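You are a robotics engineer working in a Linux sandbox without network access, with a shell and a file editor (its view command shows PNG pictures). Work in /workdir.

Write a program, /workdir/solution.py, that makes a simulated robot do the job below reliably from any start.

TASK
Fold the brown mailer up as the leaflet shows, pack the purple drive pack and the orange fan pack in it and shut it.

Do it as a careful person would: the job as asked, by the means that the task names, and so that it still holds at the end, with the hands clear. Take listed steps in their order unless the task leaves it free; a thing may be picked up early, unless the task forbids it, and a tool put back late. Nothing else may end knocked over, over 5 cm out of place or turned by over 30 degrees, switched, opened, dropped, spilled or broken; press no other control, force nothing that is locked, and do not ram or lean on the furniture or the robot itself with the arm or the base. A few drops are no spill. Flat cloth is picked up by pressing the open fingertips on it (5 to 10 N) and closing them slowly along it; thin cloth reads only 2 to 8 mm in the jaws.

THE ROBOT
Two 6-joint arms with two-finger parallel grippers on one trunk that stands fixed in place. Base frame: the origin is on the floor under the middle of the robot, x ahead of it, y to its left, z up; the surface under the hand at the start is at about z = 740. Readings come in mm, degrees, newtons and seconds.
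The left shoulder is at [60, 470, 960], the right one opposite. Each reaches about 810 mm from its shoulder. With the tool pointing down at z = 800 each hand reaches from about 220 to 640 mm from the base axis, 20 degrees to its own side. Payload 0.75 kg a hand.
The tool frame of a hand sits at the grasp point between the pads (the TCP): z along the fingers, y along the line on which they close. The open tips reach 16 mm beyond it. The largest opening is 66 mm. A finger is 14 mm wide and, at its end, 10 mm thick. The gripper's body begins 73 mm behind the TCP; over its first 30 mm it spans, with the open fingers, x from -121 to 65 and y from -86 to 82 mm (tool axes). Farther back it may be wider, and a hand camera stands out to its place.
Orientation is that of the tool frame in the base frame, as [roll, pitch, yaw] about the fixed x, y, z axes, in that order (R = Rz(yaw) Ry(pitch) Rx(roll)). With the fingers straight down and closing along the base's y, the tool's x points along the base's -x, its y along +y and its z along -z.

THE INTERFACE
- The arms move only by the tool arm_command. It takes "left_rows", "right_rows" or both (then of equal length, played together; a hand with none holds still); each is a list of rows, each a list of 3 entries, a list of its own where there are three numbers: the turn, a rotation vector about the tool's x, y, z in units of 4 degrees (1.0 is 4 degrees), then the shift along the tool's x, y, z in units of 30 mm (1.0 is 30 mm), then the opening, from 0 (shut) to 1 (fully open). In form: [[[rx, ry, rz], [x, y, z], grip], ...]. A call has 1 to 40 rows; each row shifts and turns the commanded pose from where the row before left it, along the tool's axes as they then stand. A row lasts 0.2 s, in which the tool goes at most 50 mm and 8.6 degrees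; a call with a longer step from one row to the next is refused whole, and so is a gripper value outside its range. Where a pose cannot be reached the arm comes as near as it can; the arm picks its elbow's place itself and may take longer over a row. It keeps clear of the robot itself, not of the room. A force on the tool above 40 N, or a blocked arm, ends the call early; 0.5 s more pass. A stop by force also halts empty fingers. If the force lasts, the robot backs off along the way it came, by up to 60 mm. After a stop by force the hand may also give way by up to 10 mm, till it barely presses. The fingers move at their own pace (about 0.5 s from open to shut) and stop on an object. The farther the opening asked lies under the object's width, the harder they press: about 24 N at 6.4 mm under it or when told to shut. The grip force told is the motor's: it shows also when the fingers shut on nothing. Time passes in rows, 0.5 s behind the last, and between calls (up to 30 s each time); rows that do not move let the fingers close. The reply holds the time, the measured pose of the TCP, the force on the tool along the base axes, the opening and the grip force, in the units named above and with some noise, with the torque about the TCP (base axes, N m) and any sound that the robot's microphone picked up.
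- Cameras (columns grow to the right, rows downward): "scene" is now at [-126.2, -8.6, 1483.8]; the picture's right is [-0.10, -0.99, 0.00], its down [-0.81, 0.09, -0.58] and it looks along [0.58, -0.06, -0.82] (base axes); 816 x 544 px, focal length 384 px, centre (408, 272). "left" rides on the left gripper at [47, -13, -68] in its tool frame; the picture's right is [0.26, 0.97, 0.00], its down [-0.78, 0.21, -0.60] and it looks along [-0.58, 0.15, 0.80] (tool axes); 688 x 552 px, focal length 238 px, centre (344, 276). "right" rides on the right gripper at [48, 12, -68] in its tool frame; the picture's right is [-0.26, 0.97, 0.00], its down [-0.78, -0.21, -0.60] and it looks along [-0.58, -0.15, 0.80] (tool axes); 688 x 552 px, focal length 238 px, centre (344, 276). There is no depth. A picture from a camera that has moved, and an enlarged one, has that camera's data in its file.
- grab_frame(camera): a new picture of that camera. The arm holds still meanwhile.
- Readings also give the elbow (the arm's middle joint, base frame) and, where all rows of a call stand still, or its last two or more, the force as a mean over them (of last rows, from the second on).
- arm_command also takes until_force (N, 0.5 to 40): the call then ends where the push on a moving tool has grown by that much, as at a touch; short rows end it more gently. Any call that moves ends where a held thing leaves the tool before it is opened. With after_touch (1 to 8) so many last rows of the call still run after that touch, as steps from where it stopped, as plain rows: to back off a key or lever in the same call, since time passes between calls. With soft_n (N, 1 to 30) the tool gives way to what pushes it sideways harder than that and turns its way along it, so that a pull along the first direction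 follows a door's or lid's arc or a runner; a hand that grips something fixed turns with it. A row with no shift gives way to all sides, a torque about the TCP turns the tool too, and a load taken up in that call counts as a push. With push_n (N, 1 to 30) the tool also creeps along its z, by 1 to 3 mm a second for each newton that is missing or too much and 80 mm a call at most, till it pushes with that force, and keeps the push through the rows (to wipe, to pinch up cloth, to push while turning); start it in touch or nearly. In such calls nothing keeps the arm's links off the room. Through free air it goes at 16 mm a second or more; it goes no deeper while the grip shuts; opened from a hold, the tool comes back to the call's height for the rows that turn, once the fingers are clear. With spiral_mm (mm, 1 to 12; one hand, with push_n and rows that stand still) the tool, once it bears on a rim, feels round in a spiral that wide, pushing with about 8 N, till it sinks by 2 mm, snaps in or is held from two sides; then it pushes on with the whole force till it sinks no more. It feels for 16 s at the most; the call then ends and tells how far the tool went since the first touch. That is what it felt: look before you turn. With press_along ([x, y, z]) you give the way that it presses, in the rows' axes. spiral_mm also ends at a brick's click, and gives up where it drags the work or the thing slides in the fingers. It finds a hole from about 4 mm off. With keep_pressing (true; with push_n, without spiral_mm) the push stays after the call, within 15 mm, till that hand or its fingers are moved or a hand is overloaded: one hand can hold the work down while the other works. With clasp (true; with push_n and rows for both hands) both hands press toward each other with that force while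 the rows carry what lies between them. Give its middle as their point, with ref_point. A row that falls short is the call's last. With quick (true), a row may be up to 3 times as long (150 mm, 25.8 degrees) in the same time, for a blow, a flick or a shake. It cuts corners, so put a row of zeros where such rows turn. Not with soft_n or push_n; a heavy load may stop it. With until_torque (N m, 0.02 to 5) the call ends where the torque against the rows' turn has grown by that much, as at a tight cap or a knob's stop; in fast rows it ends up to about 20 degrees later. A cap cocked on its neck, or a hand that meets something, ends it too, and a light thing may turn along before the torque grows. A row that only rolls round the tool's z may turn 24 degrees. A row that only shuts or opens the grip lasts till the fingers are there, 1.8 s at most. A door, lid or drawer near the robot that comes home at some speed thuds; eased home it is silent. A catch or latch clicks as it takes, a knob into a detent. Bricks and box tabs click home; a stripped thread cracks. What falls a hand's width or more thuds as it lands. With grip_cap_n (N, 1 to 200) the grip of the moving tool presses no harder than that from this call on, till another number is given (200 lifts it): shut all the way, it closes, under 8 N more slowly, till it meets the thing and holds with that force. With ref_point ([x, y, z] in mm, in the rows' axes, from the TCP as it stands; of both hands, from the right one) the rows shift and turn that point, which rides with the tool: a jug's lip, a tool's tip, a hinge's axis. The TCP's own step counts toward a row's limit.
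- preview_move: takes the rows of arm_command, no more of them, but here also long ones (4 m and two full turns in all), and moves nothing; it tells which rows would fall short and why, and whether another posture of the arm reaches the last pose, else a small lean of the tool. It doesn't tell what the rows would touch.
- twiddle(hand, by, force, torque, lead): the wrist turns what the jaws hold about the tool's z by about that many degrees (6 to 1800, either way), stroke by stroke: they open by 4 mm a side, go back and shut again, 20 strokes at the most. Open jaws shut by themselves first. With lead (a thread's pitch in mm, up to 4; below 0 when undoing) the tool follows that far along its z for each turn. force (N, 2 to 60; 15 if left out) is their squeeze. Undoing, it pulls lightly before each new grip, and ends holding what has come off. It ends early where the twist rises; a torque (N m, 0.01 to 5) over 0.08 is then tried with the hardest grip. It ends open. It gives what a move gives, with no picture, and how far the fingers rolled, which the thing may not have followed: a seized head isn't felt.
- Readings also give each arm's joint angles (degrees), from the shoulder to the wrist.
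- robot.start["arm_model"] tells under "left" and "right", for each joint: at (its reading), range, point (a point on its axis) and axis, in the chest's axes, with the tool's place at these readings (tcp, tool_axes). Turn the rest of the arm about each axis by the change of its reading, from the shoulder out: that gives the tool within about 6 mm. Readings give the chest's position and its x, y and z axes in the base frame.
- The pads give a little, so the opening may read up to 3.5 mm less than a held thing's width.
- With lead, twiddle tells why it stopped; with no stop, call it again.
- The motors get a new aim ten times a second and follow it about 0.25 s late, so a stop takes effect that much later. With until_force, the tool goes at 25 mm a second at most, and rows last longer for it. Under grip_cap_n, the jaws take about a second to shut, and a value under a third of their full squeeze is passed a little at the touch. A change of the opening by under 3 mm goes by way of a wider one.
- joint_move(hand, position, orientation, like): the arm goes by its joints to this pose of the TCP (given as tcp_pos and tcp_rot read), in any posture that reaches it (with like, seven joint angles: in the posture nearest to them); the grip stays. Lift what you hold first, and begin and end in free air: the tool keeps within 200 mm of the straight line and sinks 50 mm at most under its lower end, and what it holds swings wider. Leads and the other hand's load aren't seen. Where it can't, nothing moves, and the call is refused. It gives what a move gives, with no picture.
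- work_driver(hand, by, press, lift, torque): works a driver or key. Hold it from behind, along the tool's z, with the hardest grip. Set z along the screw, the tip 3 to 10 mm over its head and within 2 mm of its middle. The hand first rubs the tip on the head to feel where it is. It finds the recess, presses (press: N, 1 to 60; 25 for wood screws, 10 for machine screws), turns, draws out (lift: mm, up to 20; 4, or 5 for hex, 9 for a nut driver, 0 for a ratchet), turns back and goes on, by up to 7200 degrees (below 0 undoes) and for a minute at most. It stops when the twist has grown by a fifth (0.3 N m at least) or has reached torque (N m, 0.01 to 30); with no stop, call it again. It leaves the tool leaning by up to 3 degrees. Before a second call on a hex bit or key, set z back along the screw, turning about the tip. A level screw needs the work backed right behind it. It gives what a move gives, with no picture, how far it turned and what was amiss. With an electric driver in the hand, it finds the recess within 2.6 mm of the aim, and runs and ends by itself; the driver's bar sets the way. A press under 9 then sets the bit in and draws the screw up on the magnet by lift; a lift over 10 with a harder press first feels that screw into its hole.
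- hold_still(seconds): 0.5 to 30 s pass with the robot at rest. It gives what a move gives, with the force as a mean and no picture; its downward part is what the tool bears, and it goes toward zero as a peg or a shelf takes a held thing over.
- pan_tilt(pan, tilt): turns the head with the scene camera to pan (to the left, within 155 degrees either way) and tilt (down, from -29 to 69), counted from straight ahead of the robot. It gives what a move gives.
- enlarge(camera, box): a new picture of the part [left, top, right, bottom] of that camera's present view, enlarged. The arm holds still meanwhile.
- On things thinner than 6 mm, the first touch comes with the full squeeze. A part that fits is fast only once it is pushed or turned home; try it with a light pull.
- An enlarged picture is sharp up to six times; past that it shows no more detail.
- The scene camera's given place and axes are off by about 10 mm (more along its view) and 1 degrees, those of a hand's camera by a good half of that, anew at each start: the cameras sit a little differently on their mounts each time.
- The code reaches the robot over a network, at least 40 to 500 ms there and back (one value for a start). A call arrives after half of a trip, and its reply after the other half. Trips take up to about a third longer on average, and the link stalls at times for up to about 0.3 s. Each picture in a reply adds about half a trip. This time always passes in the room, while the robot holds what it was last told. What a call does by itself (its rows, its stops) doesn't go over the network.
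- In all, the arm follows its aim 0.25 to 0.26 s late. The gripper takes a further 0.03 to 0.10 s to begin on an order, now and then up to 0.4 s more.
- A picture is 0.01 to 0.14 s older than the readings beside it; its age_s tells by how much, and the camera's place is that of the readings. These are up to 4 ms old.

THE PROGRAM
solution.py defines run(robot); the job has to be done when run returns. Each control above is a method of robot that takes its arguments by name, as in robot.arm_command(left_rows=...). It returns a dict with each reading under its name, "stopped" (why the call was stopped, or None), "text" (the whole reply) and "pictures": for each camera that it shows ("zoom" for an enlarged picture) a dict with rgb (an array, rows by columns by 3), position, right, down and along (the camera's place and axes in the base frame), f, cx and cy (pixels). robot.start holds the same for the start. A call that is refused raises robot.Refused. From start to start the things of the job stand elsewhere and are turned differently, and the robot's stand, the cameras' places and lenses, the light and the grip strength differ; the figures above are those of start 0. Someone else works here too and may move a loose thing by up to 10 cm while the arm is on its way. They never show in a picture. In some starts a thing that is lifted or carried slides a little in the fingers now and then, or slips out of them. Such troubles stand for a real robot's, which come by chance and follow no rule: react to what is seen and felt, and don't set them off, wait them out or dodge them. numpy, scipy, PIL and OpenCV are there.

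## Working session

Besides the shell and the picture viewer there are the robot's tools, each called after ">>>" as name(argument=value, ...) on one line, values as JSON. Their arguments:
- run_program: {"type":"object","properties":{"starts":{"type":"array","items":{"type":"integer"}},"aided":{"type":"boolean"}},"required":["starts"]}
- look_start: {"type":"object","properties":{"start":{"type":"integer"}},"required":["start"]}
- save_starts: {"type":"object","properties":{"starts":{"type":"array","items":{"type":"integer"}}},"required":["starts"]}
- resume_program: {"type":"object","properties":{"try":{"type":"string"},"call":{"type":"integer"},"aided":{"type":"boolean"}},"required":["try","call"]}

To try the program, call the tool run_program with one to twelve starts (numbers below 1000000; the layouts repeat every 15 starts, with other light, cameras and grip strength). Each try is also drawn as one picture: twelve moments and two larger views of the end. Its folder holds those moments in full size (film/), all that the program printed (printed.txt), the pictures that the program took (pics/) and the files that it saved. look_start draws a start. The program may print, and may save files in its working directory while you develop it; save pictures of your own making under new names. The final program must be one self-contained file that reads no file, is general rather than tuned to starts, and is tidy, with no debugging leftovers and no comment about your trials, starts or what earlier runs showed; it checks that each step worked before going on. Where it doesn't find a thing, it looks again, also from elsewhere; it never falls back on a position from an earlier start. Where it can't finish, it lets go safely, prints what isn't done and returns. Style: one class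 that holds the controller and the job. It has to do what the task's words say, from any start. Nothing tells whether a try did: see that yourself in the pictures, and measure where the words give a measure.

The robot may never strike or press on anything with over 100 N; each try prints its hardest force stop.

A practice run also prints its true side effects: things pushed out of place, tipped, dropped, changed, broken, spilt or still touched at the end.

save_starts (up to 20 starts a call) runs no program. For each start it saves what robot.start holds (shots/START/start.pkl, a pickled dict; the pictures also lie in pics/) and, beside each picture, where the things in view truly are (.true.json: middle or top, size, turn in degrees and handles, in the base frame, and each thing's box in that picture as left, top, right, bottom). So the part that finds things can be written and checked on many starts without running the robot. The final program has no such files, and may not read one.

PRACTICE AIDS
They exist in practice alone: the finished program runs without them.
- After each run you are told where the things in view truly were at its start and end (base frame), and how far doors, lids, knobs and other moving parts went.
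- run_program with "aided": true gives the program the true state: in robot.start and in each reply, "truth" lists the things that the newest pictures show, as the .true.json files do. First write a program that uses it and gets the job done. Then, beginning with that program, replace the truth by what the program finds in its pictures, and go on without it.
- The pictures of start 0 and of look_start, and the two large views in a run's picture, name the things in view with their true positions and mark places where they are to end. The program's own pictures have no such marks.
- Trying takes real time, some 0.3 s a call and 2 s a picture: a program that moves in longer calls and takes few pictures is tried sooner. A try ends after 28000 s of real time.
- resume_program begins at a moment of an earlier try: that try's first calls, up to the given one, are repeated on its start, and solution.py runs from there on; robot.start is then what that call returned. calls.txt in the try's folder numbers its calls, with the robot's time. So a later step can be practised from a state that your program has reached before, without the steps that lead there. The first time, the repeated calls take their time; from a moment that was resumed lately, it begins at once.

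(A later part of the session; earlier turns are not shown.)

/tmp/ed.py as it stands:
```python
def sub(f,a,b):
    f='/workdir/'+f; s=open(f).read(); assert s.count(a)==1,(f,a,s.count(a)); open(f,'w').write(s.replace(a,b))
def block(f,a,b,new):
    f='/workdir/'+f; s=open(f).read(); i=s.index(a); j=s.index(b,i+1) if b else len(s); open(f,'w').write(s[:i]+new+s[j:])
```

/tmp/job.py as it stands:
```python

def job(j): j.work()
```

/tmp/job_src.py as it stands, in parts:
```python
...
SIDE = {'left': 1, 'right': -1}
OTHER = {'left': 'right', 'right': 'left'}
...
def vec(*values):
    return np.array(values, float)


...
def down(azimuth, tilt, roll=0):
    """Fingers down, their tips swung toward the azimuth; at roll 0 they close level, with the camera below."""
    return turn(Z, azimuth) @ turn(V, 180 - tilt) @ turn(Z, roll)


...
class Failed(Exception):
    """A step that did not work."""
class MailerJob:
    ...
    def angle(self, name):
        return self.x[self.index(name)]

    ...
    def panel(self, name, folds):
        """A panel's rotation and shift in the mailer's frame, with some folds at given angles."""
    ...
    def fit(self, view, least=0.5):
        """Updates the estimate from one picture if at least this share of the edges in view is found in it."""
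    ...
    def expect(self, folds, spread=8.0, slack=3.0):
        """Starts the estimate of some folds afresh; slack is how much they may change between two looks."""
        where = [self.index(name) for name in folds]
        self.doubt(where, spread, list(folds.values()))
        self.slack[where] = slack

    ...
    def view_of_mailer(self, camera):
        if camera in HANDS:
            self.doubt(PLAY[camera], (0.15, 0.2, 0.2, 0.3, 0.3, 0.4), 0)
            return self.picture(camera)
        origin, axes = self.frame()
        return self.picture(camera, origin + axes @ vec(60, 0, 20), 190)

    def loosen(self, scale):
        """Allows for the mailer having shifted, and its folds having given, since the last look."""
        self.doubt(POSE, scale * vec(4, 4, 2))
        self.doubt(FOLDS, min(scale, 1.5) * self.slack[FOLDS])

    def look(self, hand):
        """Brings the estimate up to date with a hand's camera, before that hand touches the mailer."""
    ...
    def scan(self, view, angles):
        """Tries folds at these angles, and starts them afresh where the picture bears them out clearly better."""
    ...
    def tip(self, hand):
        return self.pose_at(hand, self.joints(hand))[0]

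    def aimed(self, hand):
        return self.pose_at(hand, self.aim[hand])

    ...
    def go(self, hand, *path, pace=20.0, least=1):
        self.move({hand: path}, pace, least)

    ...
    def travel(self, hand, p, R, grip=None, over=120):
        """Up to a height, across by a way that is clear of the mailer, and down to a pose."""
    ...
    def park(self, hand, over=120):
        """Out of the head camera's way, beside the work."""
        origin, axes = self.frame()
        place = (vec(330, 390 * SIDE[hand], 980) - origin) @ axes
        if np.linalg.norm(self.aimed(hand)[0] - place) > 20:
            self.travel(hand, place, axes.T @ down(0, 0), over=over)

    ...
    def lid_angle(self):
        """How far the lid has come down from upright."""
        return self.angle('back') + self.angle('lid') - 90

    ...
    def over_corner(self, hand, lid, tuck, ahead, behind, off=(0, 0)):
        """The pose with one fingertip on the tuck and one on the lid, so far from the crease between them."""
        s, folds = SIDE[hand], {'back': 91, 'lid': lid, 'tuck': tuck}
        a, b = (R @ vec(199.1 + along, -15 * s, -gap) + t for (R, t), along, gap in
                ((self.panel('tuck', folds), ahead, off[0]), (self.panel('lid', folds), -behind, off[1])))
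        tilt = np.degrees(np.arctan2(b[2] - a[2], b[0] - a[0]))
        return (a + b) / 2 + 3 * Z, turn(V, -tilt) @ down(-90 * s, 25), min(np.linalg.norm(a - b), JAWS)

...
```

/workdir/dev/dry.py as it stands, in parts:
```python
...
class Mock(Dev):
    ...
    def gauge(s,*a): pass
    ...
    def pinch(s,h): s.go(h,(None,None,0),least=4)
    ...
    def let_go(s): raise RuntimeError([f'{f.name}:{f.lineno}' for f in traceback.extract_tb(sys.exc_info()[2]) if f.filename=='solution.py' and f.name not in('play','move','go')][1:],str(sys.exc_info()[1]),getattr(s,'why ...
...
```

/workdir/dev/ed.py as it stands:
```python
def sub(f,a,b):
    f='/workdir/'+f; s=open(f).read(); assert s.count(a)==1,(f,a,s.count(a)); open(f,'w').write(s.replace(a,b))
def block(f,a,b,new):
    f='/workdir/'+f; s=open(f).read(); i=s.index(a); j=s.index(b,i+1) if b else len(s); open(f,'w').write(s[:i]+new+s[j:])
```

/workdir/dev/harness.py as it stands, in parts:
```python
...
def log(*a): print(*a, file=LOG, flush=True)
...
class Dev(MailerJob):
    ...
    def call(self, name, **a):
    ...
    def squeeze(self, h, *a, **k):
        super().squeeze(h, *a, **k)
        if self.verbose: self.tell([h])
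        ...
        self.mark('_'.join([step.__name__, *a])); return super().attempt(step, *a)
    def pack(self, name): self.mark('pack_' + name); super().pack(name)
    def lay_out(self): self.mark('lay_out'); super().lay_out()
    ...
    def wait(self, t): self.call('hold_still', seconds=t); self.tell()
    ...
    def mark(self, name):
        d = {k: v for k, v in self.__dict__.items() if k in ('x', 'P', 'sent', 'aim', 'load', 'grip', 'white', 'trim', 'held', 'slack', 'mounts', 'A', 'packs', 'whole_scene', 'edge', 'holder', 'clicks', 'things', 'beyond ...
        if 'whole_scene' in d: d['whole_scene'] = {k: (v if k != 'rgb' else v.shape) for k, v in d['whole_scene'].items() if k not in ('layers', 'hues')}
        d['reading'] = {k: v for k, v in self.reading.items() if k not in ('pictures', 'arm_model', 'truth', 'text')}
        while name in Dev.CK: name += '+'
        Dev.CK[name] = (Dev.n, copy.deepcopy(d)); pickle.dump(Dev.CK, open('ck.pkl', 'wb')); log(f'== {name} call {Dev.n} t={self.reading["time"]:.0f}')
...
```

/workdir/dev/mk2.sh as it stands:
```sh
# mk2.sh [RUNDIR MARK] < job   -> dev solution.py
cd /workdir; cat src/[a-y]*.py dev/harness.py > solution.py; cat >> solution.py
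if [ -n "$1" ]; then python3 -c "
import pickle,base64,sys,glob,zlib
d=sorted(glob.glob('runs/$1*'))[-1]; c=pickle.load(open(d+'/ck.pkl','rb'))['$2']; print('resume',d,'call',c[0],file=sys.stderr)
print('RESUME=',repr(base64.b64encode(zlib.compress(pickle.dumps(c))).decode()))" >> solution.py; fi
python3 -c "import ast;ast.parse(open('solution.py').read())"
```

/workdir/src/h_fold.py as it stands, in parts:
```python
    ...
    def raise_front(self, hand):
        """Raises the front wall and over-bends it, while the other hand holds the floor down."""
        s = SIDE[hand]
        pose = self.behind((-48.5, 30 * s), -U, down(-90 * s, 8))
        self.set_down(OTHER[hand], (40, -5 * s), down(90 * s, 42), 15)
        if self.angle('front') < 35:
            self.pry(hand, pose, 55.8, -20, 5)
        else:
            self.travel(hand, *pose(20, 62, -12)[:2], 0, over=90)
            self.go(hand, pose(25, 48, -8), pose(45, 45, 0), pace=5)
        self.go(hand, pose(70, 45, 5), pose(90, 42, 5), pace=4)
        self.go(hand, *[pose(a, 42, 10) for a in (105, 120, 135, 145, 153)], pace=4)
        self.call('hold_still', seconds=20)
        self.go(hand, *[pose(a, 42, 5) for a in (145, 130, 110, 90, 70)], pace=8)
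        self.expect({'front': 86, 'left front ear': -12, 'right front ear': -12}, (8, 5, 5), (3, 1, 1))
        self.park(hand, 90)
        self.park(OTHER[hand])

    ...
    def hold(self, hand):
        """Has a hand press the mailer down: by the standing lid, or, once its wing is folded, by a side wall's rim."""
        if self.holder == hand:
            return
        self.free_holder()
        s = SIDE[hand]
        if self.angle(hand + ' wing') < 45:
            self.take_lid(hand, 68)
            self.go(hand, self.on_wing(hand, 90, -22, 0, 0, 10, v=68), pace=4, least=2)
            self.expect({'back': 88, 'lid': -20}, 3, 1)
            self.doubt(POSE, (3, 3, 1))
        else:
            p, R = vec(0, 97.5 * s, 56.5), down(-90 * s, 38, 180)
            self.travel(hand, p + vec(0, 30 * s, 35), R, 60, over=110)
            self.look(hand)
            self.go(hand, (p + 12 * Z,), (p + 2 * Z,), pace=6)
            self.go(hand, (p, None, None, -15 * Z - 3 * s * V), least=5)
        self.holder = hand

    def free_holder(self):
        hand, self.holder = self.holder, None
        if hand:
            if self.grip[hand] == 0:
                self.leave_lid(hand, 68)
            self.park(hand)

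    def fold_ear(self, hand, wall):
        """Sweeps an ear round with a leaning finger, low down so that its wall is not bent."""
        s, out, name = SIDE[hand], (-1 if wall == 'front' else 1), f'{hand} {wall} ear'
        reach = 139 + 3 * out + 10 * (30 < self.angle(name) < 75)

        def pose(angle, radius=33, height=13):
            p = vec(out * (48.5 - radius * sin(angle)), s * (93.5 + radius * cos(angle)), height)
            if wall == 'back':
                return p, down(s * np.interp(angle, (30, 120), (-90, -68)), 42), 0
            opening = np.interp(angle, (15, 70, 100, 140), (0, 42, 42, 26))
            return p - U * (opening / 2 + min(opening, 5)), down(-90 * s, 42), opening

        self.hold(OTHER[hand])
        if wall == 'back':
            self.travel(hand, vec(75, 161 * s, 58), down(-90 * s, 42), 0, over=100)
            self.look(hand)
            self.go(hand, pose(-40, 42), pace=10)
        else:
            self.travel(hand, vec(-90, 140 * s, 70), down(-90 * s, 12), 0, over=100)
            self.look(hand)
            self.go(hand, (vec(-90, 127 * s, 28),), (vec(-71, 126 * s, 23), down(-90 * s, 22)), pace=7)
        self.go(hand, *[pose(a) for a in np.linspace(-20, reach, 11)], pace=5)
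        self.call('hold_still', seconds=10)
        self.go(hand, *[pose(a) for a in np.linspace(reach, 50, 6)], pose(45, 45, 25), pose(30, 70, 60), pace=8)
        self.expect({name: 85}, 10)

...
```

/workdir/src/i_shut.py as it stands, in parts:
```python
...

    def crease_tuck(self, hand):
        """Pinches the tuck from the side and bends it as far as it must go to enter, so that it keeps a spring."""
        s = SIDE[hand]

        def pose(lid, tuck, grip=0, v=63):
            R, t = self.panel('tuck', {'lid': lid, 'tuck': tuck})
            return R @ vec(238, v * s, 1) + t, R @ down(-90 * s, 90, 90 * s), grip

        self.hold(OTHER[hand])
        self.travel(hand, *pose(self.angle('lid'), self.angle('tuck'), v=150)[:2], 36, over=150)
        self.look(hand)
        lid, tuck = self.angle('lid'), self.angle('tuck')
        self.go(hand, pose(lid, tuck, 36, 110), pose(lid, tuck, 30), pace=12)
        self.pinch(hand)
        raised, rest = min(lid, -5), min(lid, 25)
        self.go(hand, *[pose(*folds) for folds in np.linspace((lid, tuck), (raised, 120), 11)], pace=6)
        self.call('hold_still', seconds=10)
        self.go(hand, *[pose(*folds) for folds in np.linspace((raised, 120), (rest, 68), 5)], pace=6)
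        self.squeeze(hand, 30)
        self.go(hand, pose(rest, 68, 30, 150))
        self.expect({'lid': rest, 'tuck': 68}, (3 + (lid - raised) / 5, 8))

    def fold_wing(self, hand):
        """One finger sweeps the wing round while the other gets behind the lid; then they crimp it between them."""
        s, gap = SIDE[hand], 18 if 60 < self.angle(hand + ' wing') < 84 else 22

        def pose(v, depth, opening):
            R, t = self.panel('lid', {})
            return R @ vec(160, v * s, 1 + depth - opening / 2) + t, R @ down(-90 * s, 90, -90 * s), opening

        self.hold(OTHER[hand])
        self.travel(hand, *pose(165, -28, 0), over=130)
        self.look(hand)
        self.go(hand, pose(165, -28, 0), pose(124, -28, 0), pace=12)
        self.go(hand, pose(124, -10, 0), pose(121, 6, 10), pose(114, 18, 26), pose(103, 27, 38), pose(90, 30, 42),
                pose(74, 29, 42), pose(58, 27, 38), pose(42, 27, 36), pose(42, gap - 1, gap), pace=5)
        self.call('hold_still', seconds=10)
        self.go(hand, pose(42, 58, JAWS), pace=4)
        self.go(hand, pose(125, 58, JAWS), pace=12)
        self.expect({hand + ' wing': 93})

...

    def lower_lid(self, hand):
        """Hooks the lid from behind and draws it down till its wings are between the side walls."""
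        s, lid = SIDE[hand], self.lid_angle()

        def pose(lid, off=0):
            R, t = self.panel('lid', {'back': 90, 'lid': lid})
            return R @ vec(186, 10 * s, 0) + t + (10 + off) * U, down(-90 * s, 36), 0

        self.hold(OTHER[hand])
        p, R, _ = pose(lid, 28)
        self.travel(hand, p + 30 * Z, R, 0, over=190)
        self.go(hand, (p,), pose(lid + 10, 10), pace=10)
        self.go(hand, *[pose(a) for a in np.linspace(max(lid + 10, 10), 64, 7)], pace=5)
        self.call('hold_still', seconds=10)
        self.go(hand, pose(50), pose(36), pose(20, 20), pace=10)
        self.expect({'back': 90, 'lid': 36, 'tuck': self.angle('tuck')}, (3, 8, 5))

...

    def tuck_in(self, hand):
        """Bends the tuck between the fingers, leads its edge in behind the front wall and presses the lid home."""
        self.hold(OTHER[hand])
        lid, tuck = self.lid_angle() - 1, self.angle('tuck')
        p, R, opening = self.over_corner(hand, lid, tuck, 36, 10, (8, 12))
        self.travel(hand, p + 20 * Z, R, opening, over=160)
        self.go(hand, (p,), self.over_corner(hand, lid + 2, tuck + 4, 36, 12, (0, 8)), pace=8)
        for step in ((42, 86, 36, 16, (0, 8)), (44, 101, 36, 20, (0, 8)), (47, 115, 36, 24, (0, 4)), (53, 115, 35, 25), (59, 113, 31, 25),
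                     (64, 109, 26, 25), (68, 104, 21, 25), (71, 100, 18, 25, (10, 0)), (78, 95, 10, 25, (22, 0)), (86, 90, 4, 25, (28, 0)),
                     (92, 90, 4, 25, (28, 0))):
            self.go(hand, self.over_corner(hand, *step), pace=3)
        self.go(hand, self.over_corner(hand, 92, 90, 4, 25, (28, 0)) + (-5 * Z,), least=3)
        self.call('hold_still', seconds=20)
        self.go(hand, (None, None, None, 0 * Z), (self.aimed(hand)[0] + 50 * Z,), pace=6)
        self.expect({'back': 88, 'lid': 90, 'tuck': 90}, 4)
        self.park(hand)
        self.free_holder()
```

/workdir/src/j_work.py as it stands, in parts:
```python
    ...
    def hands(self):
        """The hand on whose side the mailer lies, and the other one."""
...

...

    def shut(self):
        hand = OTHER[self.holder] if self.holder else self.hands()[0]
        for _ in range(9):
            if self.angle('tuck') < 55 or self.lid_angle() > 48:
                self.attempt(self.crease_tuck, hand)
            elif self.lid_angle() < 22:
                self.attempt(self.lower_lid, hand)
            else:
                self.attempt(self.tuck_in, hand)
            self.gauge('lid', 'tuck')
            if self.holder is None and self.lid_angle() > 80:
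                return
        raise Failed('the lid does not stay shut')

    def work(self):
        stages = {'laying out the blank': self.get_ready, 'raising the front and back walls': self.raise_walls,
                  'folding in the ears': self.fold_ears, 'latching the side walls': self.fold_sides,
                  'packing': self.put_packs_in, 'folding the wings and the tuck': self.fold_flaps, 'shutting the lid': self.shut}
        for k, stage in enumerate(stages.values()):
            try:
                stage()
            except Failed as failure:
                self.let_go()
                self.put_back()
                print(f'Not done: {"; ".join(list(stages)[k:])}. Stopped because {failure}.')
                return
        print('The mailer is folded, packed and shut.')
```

```bash
cd /workdir; bash dev/mk2.sh 051_start4 tuck_in_left <<'E'
def job(j):
    LT={'lid':np.arange(-30,93,6),'tuck':np.arange(10,125,12)}
    def watch():
        j.wait(.5); view=j.view_of_mailer(j.holder); j.loosen(.5); j.scan(view,LT); j.fit(view,.6); log('    est',j.angle('lid'),j.angle('tuck'),'holder',j.tip(j.holder),j.reading[j.holder+'_contact_force'])
    hand='left'; watch()
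    lid, tuck = j.lid_angle() - 1, j.angle('tuck')
    p, R, opening = j.over_corner(hand, lid, tuck, 36, 10, (8, 12))
    j.travel(hand, p + 20 * Z, R, opening, over=160)
    j.look(hand)
    j.go(hand, (p,), j.over_corner(hand, lid + 2, tuck + 4, 36, 12, (0, 8)), pace=8)
    for k,step in enumerate(((42, 86, 36, 16, (0, 8)), (44, 101, 36, 20, (0, 8)), (47, 115, 36, 24, (0, 4)), (53, 115, 35, 25), (59, 113, 31, 25),
                     (64, 109, 26, 25), (68, 104, 21, 25), (71, 100, 18, 25, (10, 0)), (78, 95, 10, 25, (22, 0)), (86, 90, 4, 25, (28, 0)),
                     (92, 90, 4, 25, (28, 0)))):
        j.go(hand, j.over_corner(hand, *step), pace=3)
        if k in (2,3): j.expect({'lid':step[0],'tuck':step[1]},6); watch()
    j.go(hand, (j.aimed(hand)[0] + 50 * Z,), pace=6)
    j.expect({'back': 88, 'lid': 90, 'tuck': 90}, 4)
    j.park(hand); watch()
E
```

```text
resume runs/051_start4 call 495
```

>>> resume_program(try="051_start4", call=495, aided=true)

```text
start 4: the program ran to its end; ended at 1415 s after 8 calls; force stops 0; side effects: return box flap is still touched; return box right side is still touched; picture: runs/053_start4/film.png
truly, at the start (base frame, mm): brown mailer middle [321.0, 50.0, 741.0], turned -59.0 degrees; purple drive pack middle [455.0, 234.0, 750.0], turned -167.0 degrees; brown mailer inside top [324.0, 52.0, 742.0], turned -59.0 degrees; orange fan pack middle [280.0, -191.0, 748.0], turned 160.0 degrees; brown mailer left lid wing middle [397.0, 221.0, 741.0], turned to -0.0 degrees (shut 90.0, open 0.0); brown mailer left back ear middle [327.0, 187.0, 741.0], turned to 0.0 degrees (shut 90.0, open 0.0); brown mailer right front ear middle [315.0, -86.0, 741.0], turned to -0.0 degrees (shut 90.0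, open 0.0); brown mailer back wall middle [387.0, 89.0, 741.0], turned to -0.0 degrees (shut 90.0, open 0.0); brown mailer right outer wall middle [384.0, -56.0, 741.0], turned to -0.0 degrees (shut 90.0, open 0.0); brown mailer lid middle [451.0, 128.0, 741.0], turned to -0.0 degrees (shut 90.0, open 0.0); brown mailer right wall top middle [399.0, -82.0, 741.0], turned to -0.0 degrees (shut 90.0, open 0.0); brown mailer right inner wall middle [415.0, -108.0, 741.0], turned to -0.0 degrees (shut 90.0, open 0.0); brown mailer left outer wall middle [257.0, 157.0, 741.0], turned to 0.0 degrees (shut 90.0, open 0.0); brown mailer left wall top middle [242.0, 183.0, 741.0], turned to -0.0 degrees (shut 90.0, open 0.0); brown mailer tuck flap middle [514.0, 165.0, 741.0], turned to -0.0 degrees (shut 90.0, open 0.0); brown mailer left inner wall middle [227.0, 209.0, 741.0], turned to -0.0 degrees (shut 90.0, open 0.0)
truly, at the end (base frame, mm): brown mailer middle [323.0, 21.0, 741.0], turned -104.0 degrees; purple drive pack middle [323.0, 34.0, 759.0], turned 79.0 degrees; brown mailer inside top [327.0, 20.0, 742.0], turned -104.0 degrees; orange fan pack middle [319.0, -39.0, 750.0], turned 164.0 degrees; brown mailer right back ear middle [331.0, -77.0, 769.0], turned to 89.4 degrees (shut 90.0, open 0.0); brown mailer tuck flap middle [342.0, 17.0, 868.0], turned to 133.9 degrees (shut 90.0, open 0.0); brown mailer right wall top middle [301.0, -70.0, 798.0], turned to 76.3 degrees (shut 90.0, open 0.0); brown mailer right inner wall middle [302.0, -67.0, 771.0], turned to 102.8 degrees (shut 90.0, open 0.0); brown mailer right outer wall middle [301.0, -72.0, 769.0], turned to 89.6 degrees (shut 90.0, open 0.0); brown mailer right lid wing middle [326.0, -69.0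, 840.0], turned to 91.7 degrees (shut 90.0, open 0.0); brown mailer lid middle [366.0, 11.0, 843.0], turned to 17.3 degrees (shut 90.0, open 0.0); brown mailer right front ear middle [272.0, -63.0, 769.0], turned to 89.4 degrees (shut 90.0, open 0.0); brown mailer back wall middle [373.0, 9.0, 769.0], turned to 84.9 degrees (shut 90.0, open 0.0); brown mailer front wall middle [274.0, 33.0, 769.0], turned to 84.7 degrees (shut 90.0, open 0.0); brown mailer left lid wing middle [372.0, 111.0, 840.0], turned to 58.0 degrees (shut 90.0, open 0.0); brown mailer left wall top middle [345.0, 112.0, 797.0], turned to 96.5 degrees (shut 90.0, open 0.0)
truly, parts that move: brown mailer left lid wing turns from 90 (shut) to 0 (open) degrees: -0 at the start, -23.6 to 122.2 on the way, 58 at the end; brown mailer left back ear turns from 90 (shut) to 0 (open) degrees: 0 at the start, -8.4 to 166.6 on the way, 89.4 at the end; brown mailer right front ear turns from 90 (shut) to 0 (open) degrees: -0 at the start, -27.3 to 137.4 on the way, 89.4 at the end; brown mailer back wall turns from 90 (shut) to 0 (open) degrees: -0 at the start, -0 to 144.6 on the way, 84.9 at the end; brown mailer right outer wall turns from 90 (shut) to 0 (open) degrees: -0 at the start, -0.1 to 90.5 on the way, 89.6 at the end; brown mailer lid turns from 90 (shut) to 0 (open) degrees: -0 at the start, -42.2 to 28.5 on the way, 17.3 at the end; brown mailer right wall top turns from 90 (shut) to 0 (open) degrees: -0 at the start, -0 to 83.4 on the way, 76.3 at the end; brown mailer right inner wall turns from 90 (shut) to 0 (open) degrees: -0 at the start, -0.1 to 109.2 on the way, 102.8 at the end
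FAILED the mailer was not where it had been
```

```bash
cd /workdir; cat > /tmp/e.py <<'E'
exec(open('/workdir/dev/ed.py').read())
sub('src/i_shut.py','''        s, gap = SIDE[hand], 18''','''        s, gap = SIDE[hand], 18''')
block('src/i_shut.py','    def crease_tuck(','    def fold_wing(','''    def crease_tuck(self, hand):
        """Pinches the tuck from the side and bends it as far as it must go to enter, so that it keeps a spring."""
        s = SIDE[hand]

        def pose(tuck, grip=0, v=63):
            R, t = self.panel('tuck', {'tuck': tuck})
            return R @ vec(238, v * s, 1) + t, R @ down(-90 * s, 90, 90 * s), grip

        self.hold(OTHER[hand])
        self.travel(hand, *pose(self.angle('tuck'), v=150)[:2], 36, over=150)
        self.look(hand)
        tuck = self.angle('tuck')
        self.go(hand, pose(tuck, 36, 110), pose(tuck, 30), pace=12)
        self.pinch(hand)
        self.go(hand, *[pose(a) for a in np.linspace(tuck, 120, 11)], pace=6)
        self.call('hold_still', seconds=10)
        self.go(hand, *[pose(a) for a in np.linspace(120, 68, 5)], pace=6)
        self.squeeze(hand, 30)
        self.go(hand, pose(68, 30, 150))
        self.expect({'tuck': 68}, 5, 1)

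''')
sub('src/i_shut.py','''        self.hold(OTHER[hand])
        p, R, _ = pose(lid, 28)''','''        p, R, _ = pose(lid, 28)''')
sub('src/i_shut.py',"""self.expect({'back': 90, 'lid': 36, 'tuck': self.angle('tuck')}, (3, 8, 5))""","""self.expect({'back': 90, 'lid': 36}, (2, 5), 2)""")
sub('src/i_shut.py','''    def lower_lid(self, hand):''','''    def watch_lid(self):
        """Measures the lid and the tuck with the camera of the hand on the rim: the head camera sees them edge on."""
        view = self.view_of_mailer(self.holder)
        self.loosen(0.5)
        self.scan(view, {'lid': np.arange(24, 93, 6), 'tuck': np.arange(10, 125, 12)})
        if not self.fit(view, 0.55):
            raise Failed('the lid does not look as it should')

    def lower_lid(self, hand):''')
block('src/i_shut.py','    def tuck_in(',None,'''    def tuck_in(self, hand):
        """Bends the tuck between the fingers, leads its edge in behind the front wall and presses the lid home."""
        def lead(*steps):
            for step in steps:
                self.go(hand, self.over_corner(hand, *step), pace=3)

        lid, tuck = self.lid_angle() - 1, self.angle('tuck')
        p, R, opening = self.over_corner(hand, lid, tuck, 36, 10, (8, 12))
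        self.travel(hand, p + 20 * Z, R, opening, over=160)
        self.go(hand, (p,), self.over_corner(hand, lid + 2, tuck + 4, 36, 12, (0, 8)), pace=8)
        lead((42, 86, 36, 16, (0, 8)), (44, 101, 36, 20, (0, 8)), (47, 115, 36, 24, (0, 4)))
        self.expect({'lid': 47, 'tuck': 115}, (4, 7), 2)
        self.watch_lid()
        R, t = self.panel('tuck', {})
        if (R @ vec(250.3, 0, 0) + t)[0] < -45:
            raise Failed('the tuck would come down outside the front wall')
        lead((53, 115, 35, 25), (59, 113, 31, 25), (64, 109, 26, 25), (68, 104, 21, 25), (71, 100, 18, 25, (10, 0)),
             (78, 95, 10, 25, (22, 0)), (86, 90, 4, 25, (28, 0)), (92, 90, 4, 25, (28, 0)))
        self.go(hand, (None, None, None, -5 * Z), least=3)
        self.call('hold_still', seconds=20)
        self.go(hand, (None, None, None, 0 * Z), (self.aimed(hand)[0] + 50 * Z,), pace=6)
        self.expect({'back': 90, 'lid': 90, 'tuck': 90}, (2, 4, 4), 2)
''')
block('src/j_work.py','    def shut(','    def work(','''    def shut(self):
        hand = OTHER[self.holder] if self.holder else self.hands()[0]
        for _ in range(7):
            try:
                self.hold(OTHER[hand])
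                if self.lid_angle() > 22:
                    self.watch_lid()
                if self.lid_angle() > 82:
                    return self.free_holder()
                (self.tuck_in if self.lid_angle() > 22 else self.lower_lid)(hand)
                self.park(hand)
            except Failed:
                self.let_go()
                self.expect({'lid': min(self.angle('lid'), 40), 'tuck': min(self.angle('tuck'), 70)}, 5, 2)
                self.gauge()
        raise Failed('the lid does not stay shut')

''')
sub('src/h_fold.py','''        if self.holder == hand:
            return
        self.free_holder()
        s = SIDE[hand]
''','''        s = SIDE[hand]
        rim = vec(0, 97.5 * s, 56.5)
        if self.holder == hand and (self.grip[hand] == 0 or (np.abs(self.tip(hand) - rim) < (12, 6, 7)).all()):
            return
        self.free_holder()
''')
sub('src/h_fold.py','''            p, R = vec(0, 97.5 * s, 56.5), down(-90 * s, 38, 180)
            self.travel(hand, p + vec(0, 30 * s, 35), R, 60, over=110)
            self.look(hand)
            self.go(hand, (p + 12 * Z,), (p + 2 * Z,), pace=6)
            self.go(hand, (p, None, None, -15 * Z - 3 * s * V), least=5)''','''            self.travel(hand, rim + vec(0, 30 * s, 35), down(-90 * s, 38, 180), 60, over=110)
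            self.look(hand)
            self.go(hand, (rim + 12 * Z,), (rim + 2 * Z,), pace=6)
            self.go(hand, (rim, None, None, -15 * Z - 3 * s * V), least=5)''')
sub('dev/harness.py','''    def pack(self, name): self.mark''','''    def lower_lid(self, h): self.mark('lower_lid'); super().lower_lid(h)
    def tuck_in(self, h): self.mark('tuck_in'); super().tuck_in(h)
    def watch_lid(self):
        super().watch_lid(); log(f"   watch lid {self.angle('lid'):.0f}/{self.A.get('lid')} tuck {self.angle('tuck'):.0f}/{self.A.get('tuck')} holder", self.tip(self.holder))
    def pack(self, name): self.mark''')
E
python3 /tmp/e.py; bash dev/mk2.sh < /tmp/job.py; sed -n 1,60p dev/dry.py
```

```text
"""dry.py [x,y,yaw ...]: run solution.py's job on a kinematic mock."""
import sys,os,pickle,io
os.makedirs('/tmp/dry',exist_ok=True); os.chdir('/tmp/dry')
src=open('/workdir/solution.py').read(); exec(compile(src,'solution.py','exec'))
S=pickle.load(open('/workdir/shots/8/start.pkl','rb'))
DRY=True
class Mock(Dev):
    def call(s,name,**a):
        s.clicks+=sys._getframe(1).f_code.co_name=='squeeze' or sys._getframe(2).f_code.co_name=='squeeze'; Dev.n+=1; s.rows+=len(a.get('left_rows') or a.get('right_rows') or []); return {'stopped':None,'text':''}
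    def joints(s,h): return s.aim[h] if h in s.aim else MailerJob.joints(s,h)
    def look(s,c,*a,**k): pass
    def gauge(s,*a): pass
    def view_of_mailer(s,c): return None
    def fit(s,v,least=0): return True
    def fit_fingertips(s,v): return True
    def find_mailer(s): pass
    def survey(s):
        s.things=np.zeros((len(BENCH_Y),len(BENCH_X)),bool); s.beyond=s.things.copy(); s.edge=200; s.packs={'orange':vec(400,-330,20),'purple':vec(450,360,-30)}
    def find_pack(s,n): return s.packs[n]
    def spot(s,v,n): return s.packs[n]
    def check_hold(s,h): pass
    def see_hold(s,h): pass
    def pinch(s,h): s.go(h,(None,None,0),least=4)
    def lay_out(s): pass
    def stow(s,h):
        n=s.held[h]; MailerJob.stow(s,h); o,M=s.frame(); s.packs[n]=vec(*(o+M@vec(5,STOWED[n],0))[:2],s.x[2]+90)
    def let_go(s): raise RuntimeError([f'{f.name}:{f.lineno}' for f in traceback.extract_tb(sys.exc_info()[2]) if f.filename=='solution.py' and f.name not in('play','move','go')][1:],str(sys.exc_info()[1]),getattr(s,'why',''))
    def picture(s,*a): pass
    def tell(s,hs=()): pass
    def cheat(s): pass
    def truth(s): s.A={"lid":99}; return ""
    def zoom(s,*a): pass
    def measure(s,*a,**k): return True
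    def mark(s,n): s.stage=n
    def solve(s,h,p,R):
        q=MailerJob.solve(s,h,p,R)
        if q is None:
            o,M=s.frame(); r=s.inverse(h,o+M@(p-TIP*R[:,2]),M@R); s.why=None if r is None else (r-s.error(h)).round()
        return q
    def note(s,k,v,w):
        k=(s.stage,k)
        if v<s.worst.get(k,(1e9,))[0]: s.worst[k]=(v,w)
    def clearance(s,j,g):
        c=MailerJob.clearance(s,j,g); s.note('hands',c-10,s.line()); return 99
    def line(s):
        f=sys._getframe(); L=[]
        while f:
            if f.f_code.co_filename=='solution.py' and f.f_code.co_name not in('play','move','go','travel'): L.append(f.f_lineno)
            f=f.f_back
        return L[:2]
    def play(s,tracks):
        Rs,ts=s.placed(s.x)
        for h,t in tracks.items():
            for q,g,F in t:
                p,R=s.forward(h,q)[:2]; X=s.body_points(h,g)@R.T+p; B=X[:6*63]
                s.note(h[0]+' platform',np.maximum(X[:,0]-184,X[:,2]-846).min(),s.line()); s.note(h[0]+' table',B[:,2].min()-TABLE-20,s.line())
                s.note(h[0]+' elbow',q[2]-18,s.line()); s.note(h[0]+' wrist',q[4]-12,s.line()); s.note(h[0]+' limit',min((q-LOW)[[0,1,3,5]].min(),(HIGH-q).min())-5,s.line()+[int(np.argmin(np.minimum(q-LOW,HIGH-q)))])
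                for k,(n,l) in enumerate(s.hulls):
                    Y=(B-ts[k])@Rs[k]; d=np.maximum((Y[:,:2]@n.T-l).max(1),np.abs(Y[:,2]-1)-1); i=d.argmin(); s.note(h[0]+' '+['rail','motor','D405','arm','cube','wrist'][i//63]+'/'+abbr(s.names[k]),d[i]-6,s.line())
        MailerJob.play(s,tracks)
```

```bash
cd /workdir; ls; ls src dev; wc -l src/*.py; cat /tmp/job.py; cat dev/mk2.sh
```

```text
dev
pics
runs
shots
solution.py
src
start0
dev:
brief.sh
collect.py
dry.py
ed.py
geo.py
harness.py
id.py
kin.py
last.sh
lay.py
layouts.txt
lib0.py
lib1.py
mk.sh
mk2.sh
mont.py
off.py
reach.py
rect.py
refit.py
t1.py
t2.py
t3.py
t4.py
t5.py
t6.py
t7.py
t8.py

src:
a_head.py
b_kin.py
c_model.py
d_vision.py
e_find.py
f_move.py
g_job.py
g_plan.py
h_fold.py
h_pack.py
i_shut.py
j_work.py
z_run.py
  116 src/a_head.py
   37 src/b_kin.py
   74 src/c_model.py
  201 src/d_vision.py
  201 src/e_find.py
  255 src/f_move.py
   41 src/g_job.py
  161 src/g_plan.py
  223 src/h_fold.py
  155 src/h_pack.py
  101 src/i_shut.py
   88 src/j_work.py
    4 src/z_run.py
 1657 total

def job(j): j.work()
# mk2.sh [RUNDIR MARK] < job   -> dev solution.py
cd /workdir; cat src/[a-y]*.py dev/harness.py > solution.py; cat >> solution.py
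if [ -n "$1" ]; then python3 -c "
import pickle,base64,sys,glob,zlib
d=sorted(glob.glob('runs/$1*'))[-1]; c=pickle.load(open(d+'/ck.pkl','rb'))['$2']; print('resume',d,'call',c[0],file=sys.stderr)
print('RESUME=',repr(base64.b64encode(zlib.compress(pickle.dumps(c))).decode()))" >> solution.py; fi
python3 -c "import ast;ast.parse(open('solution.py').read())"
```

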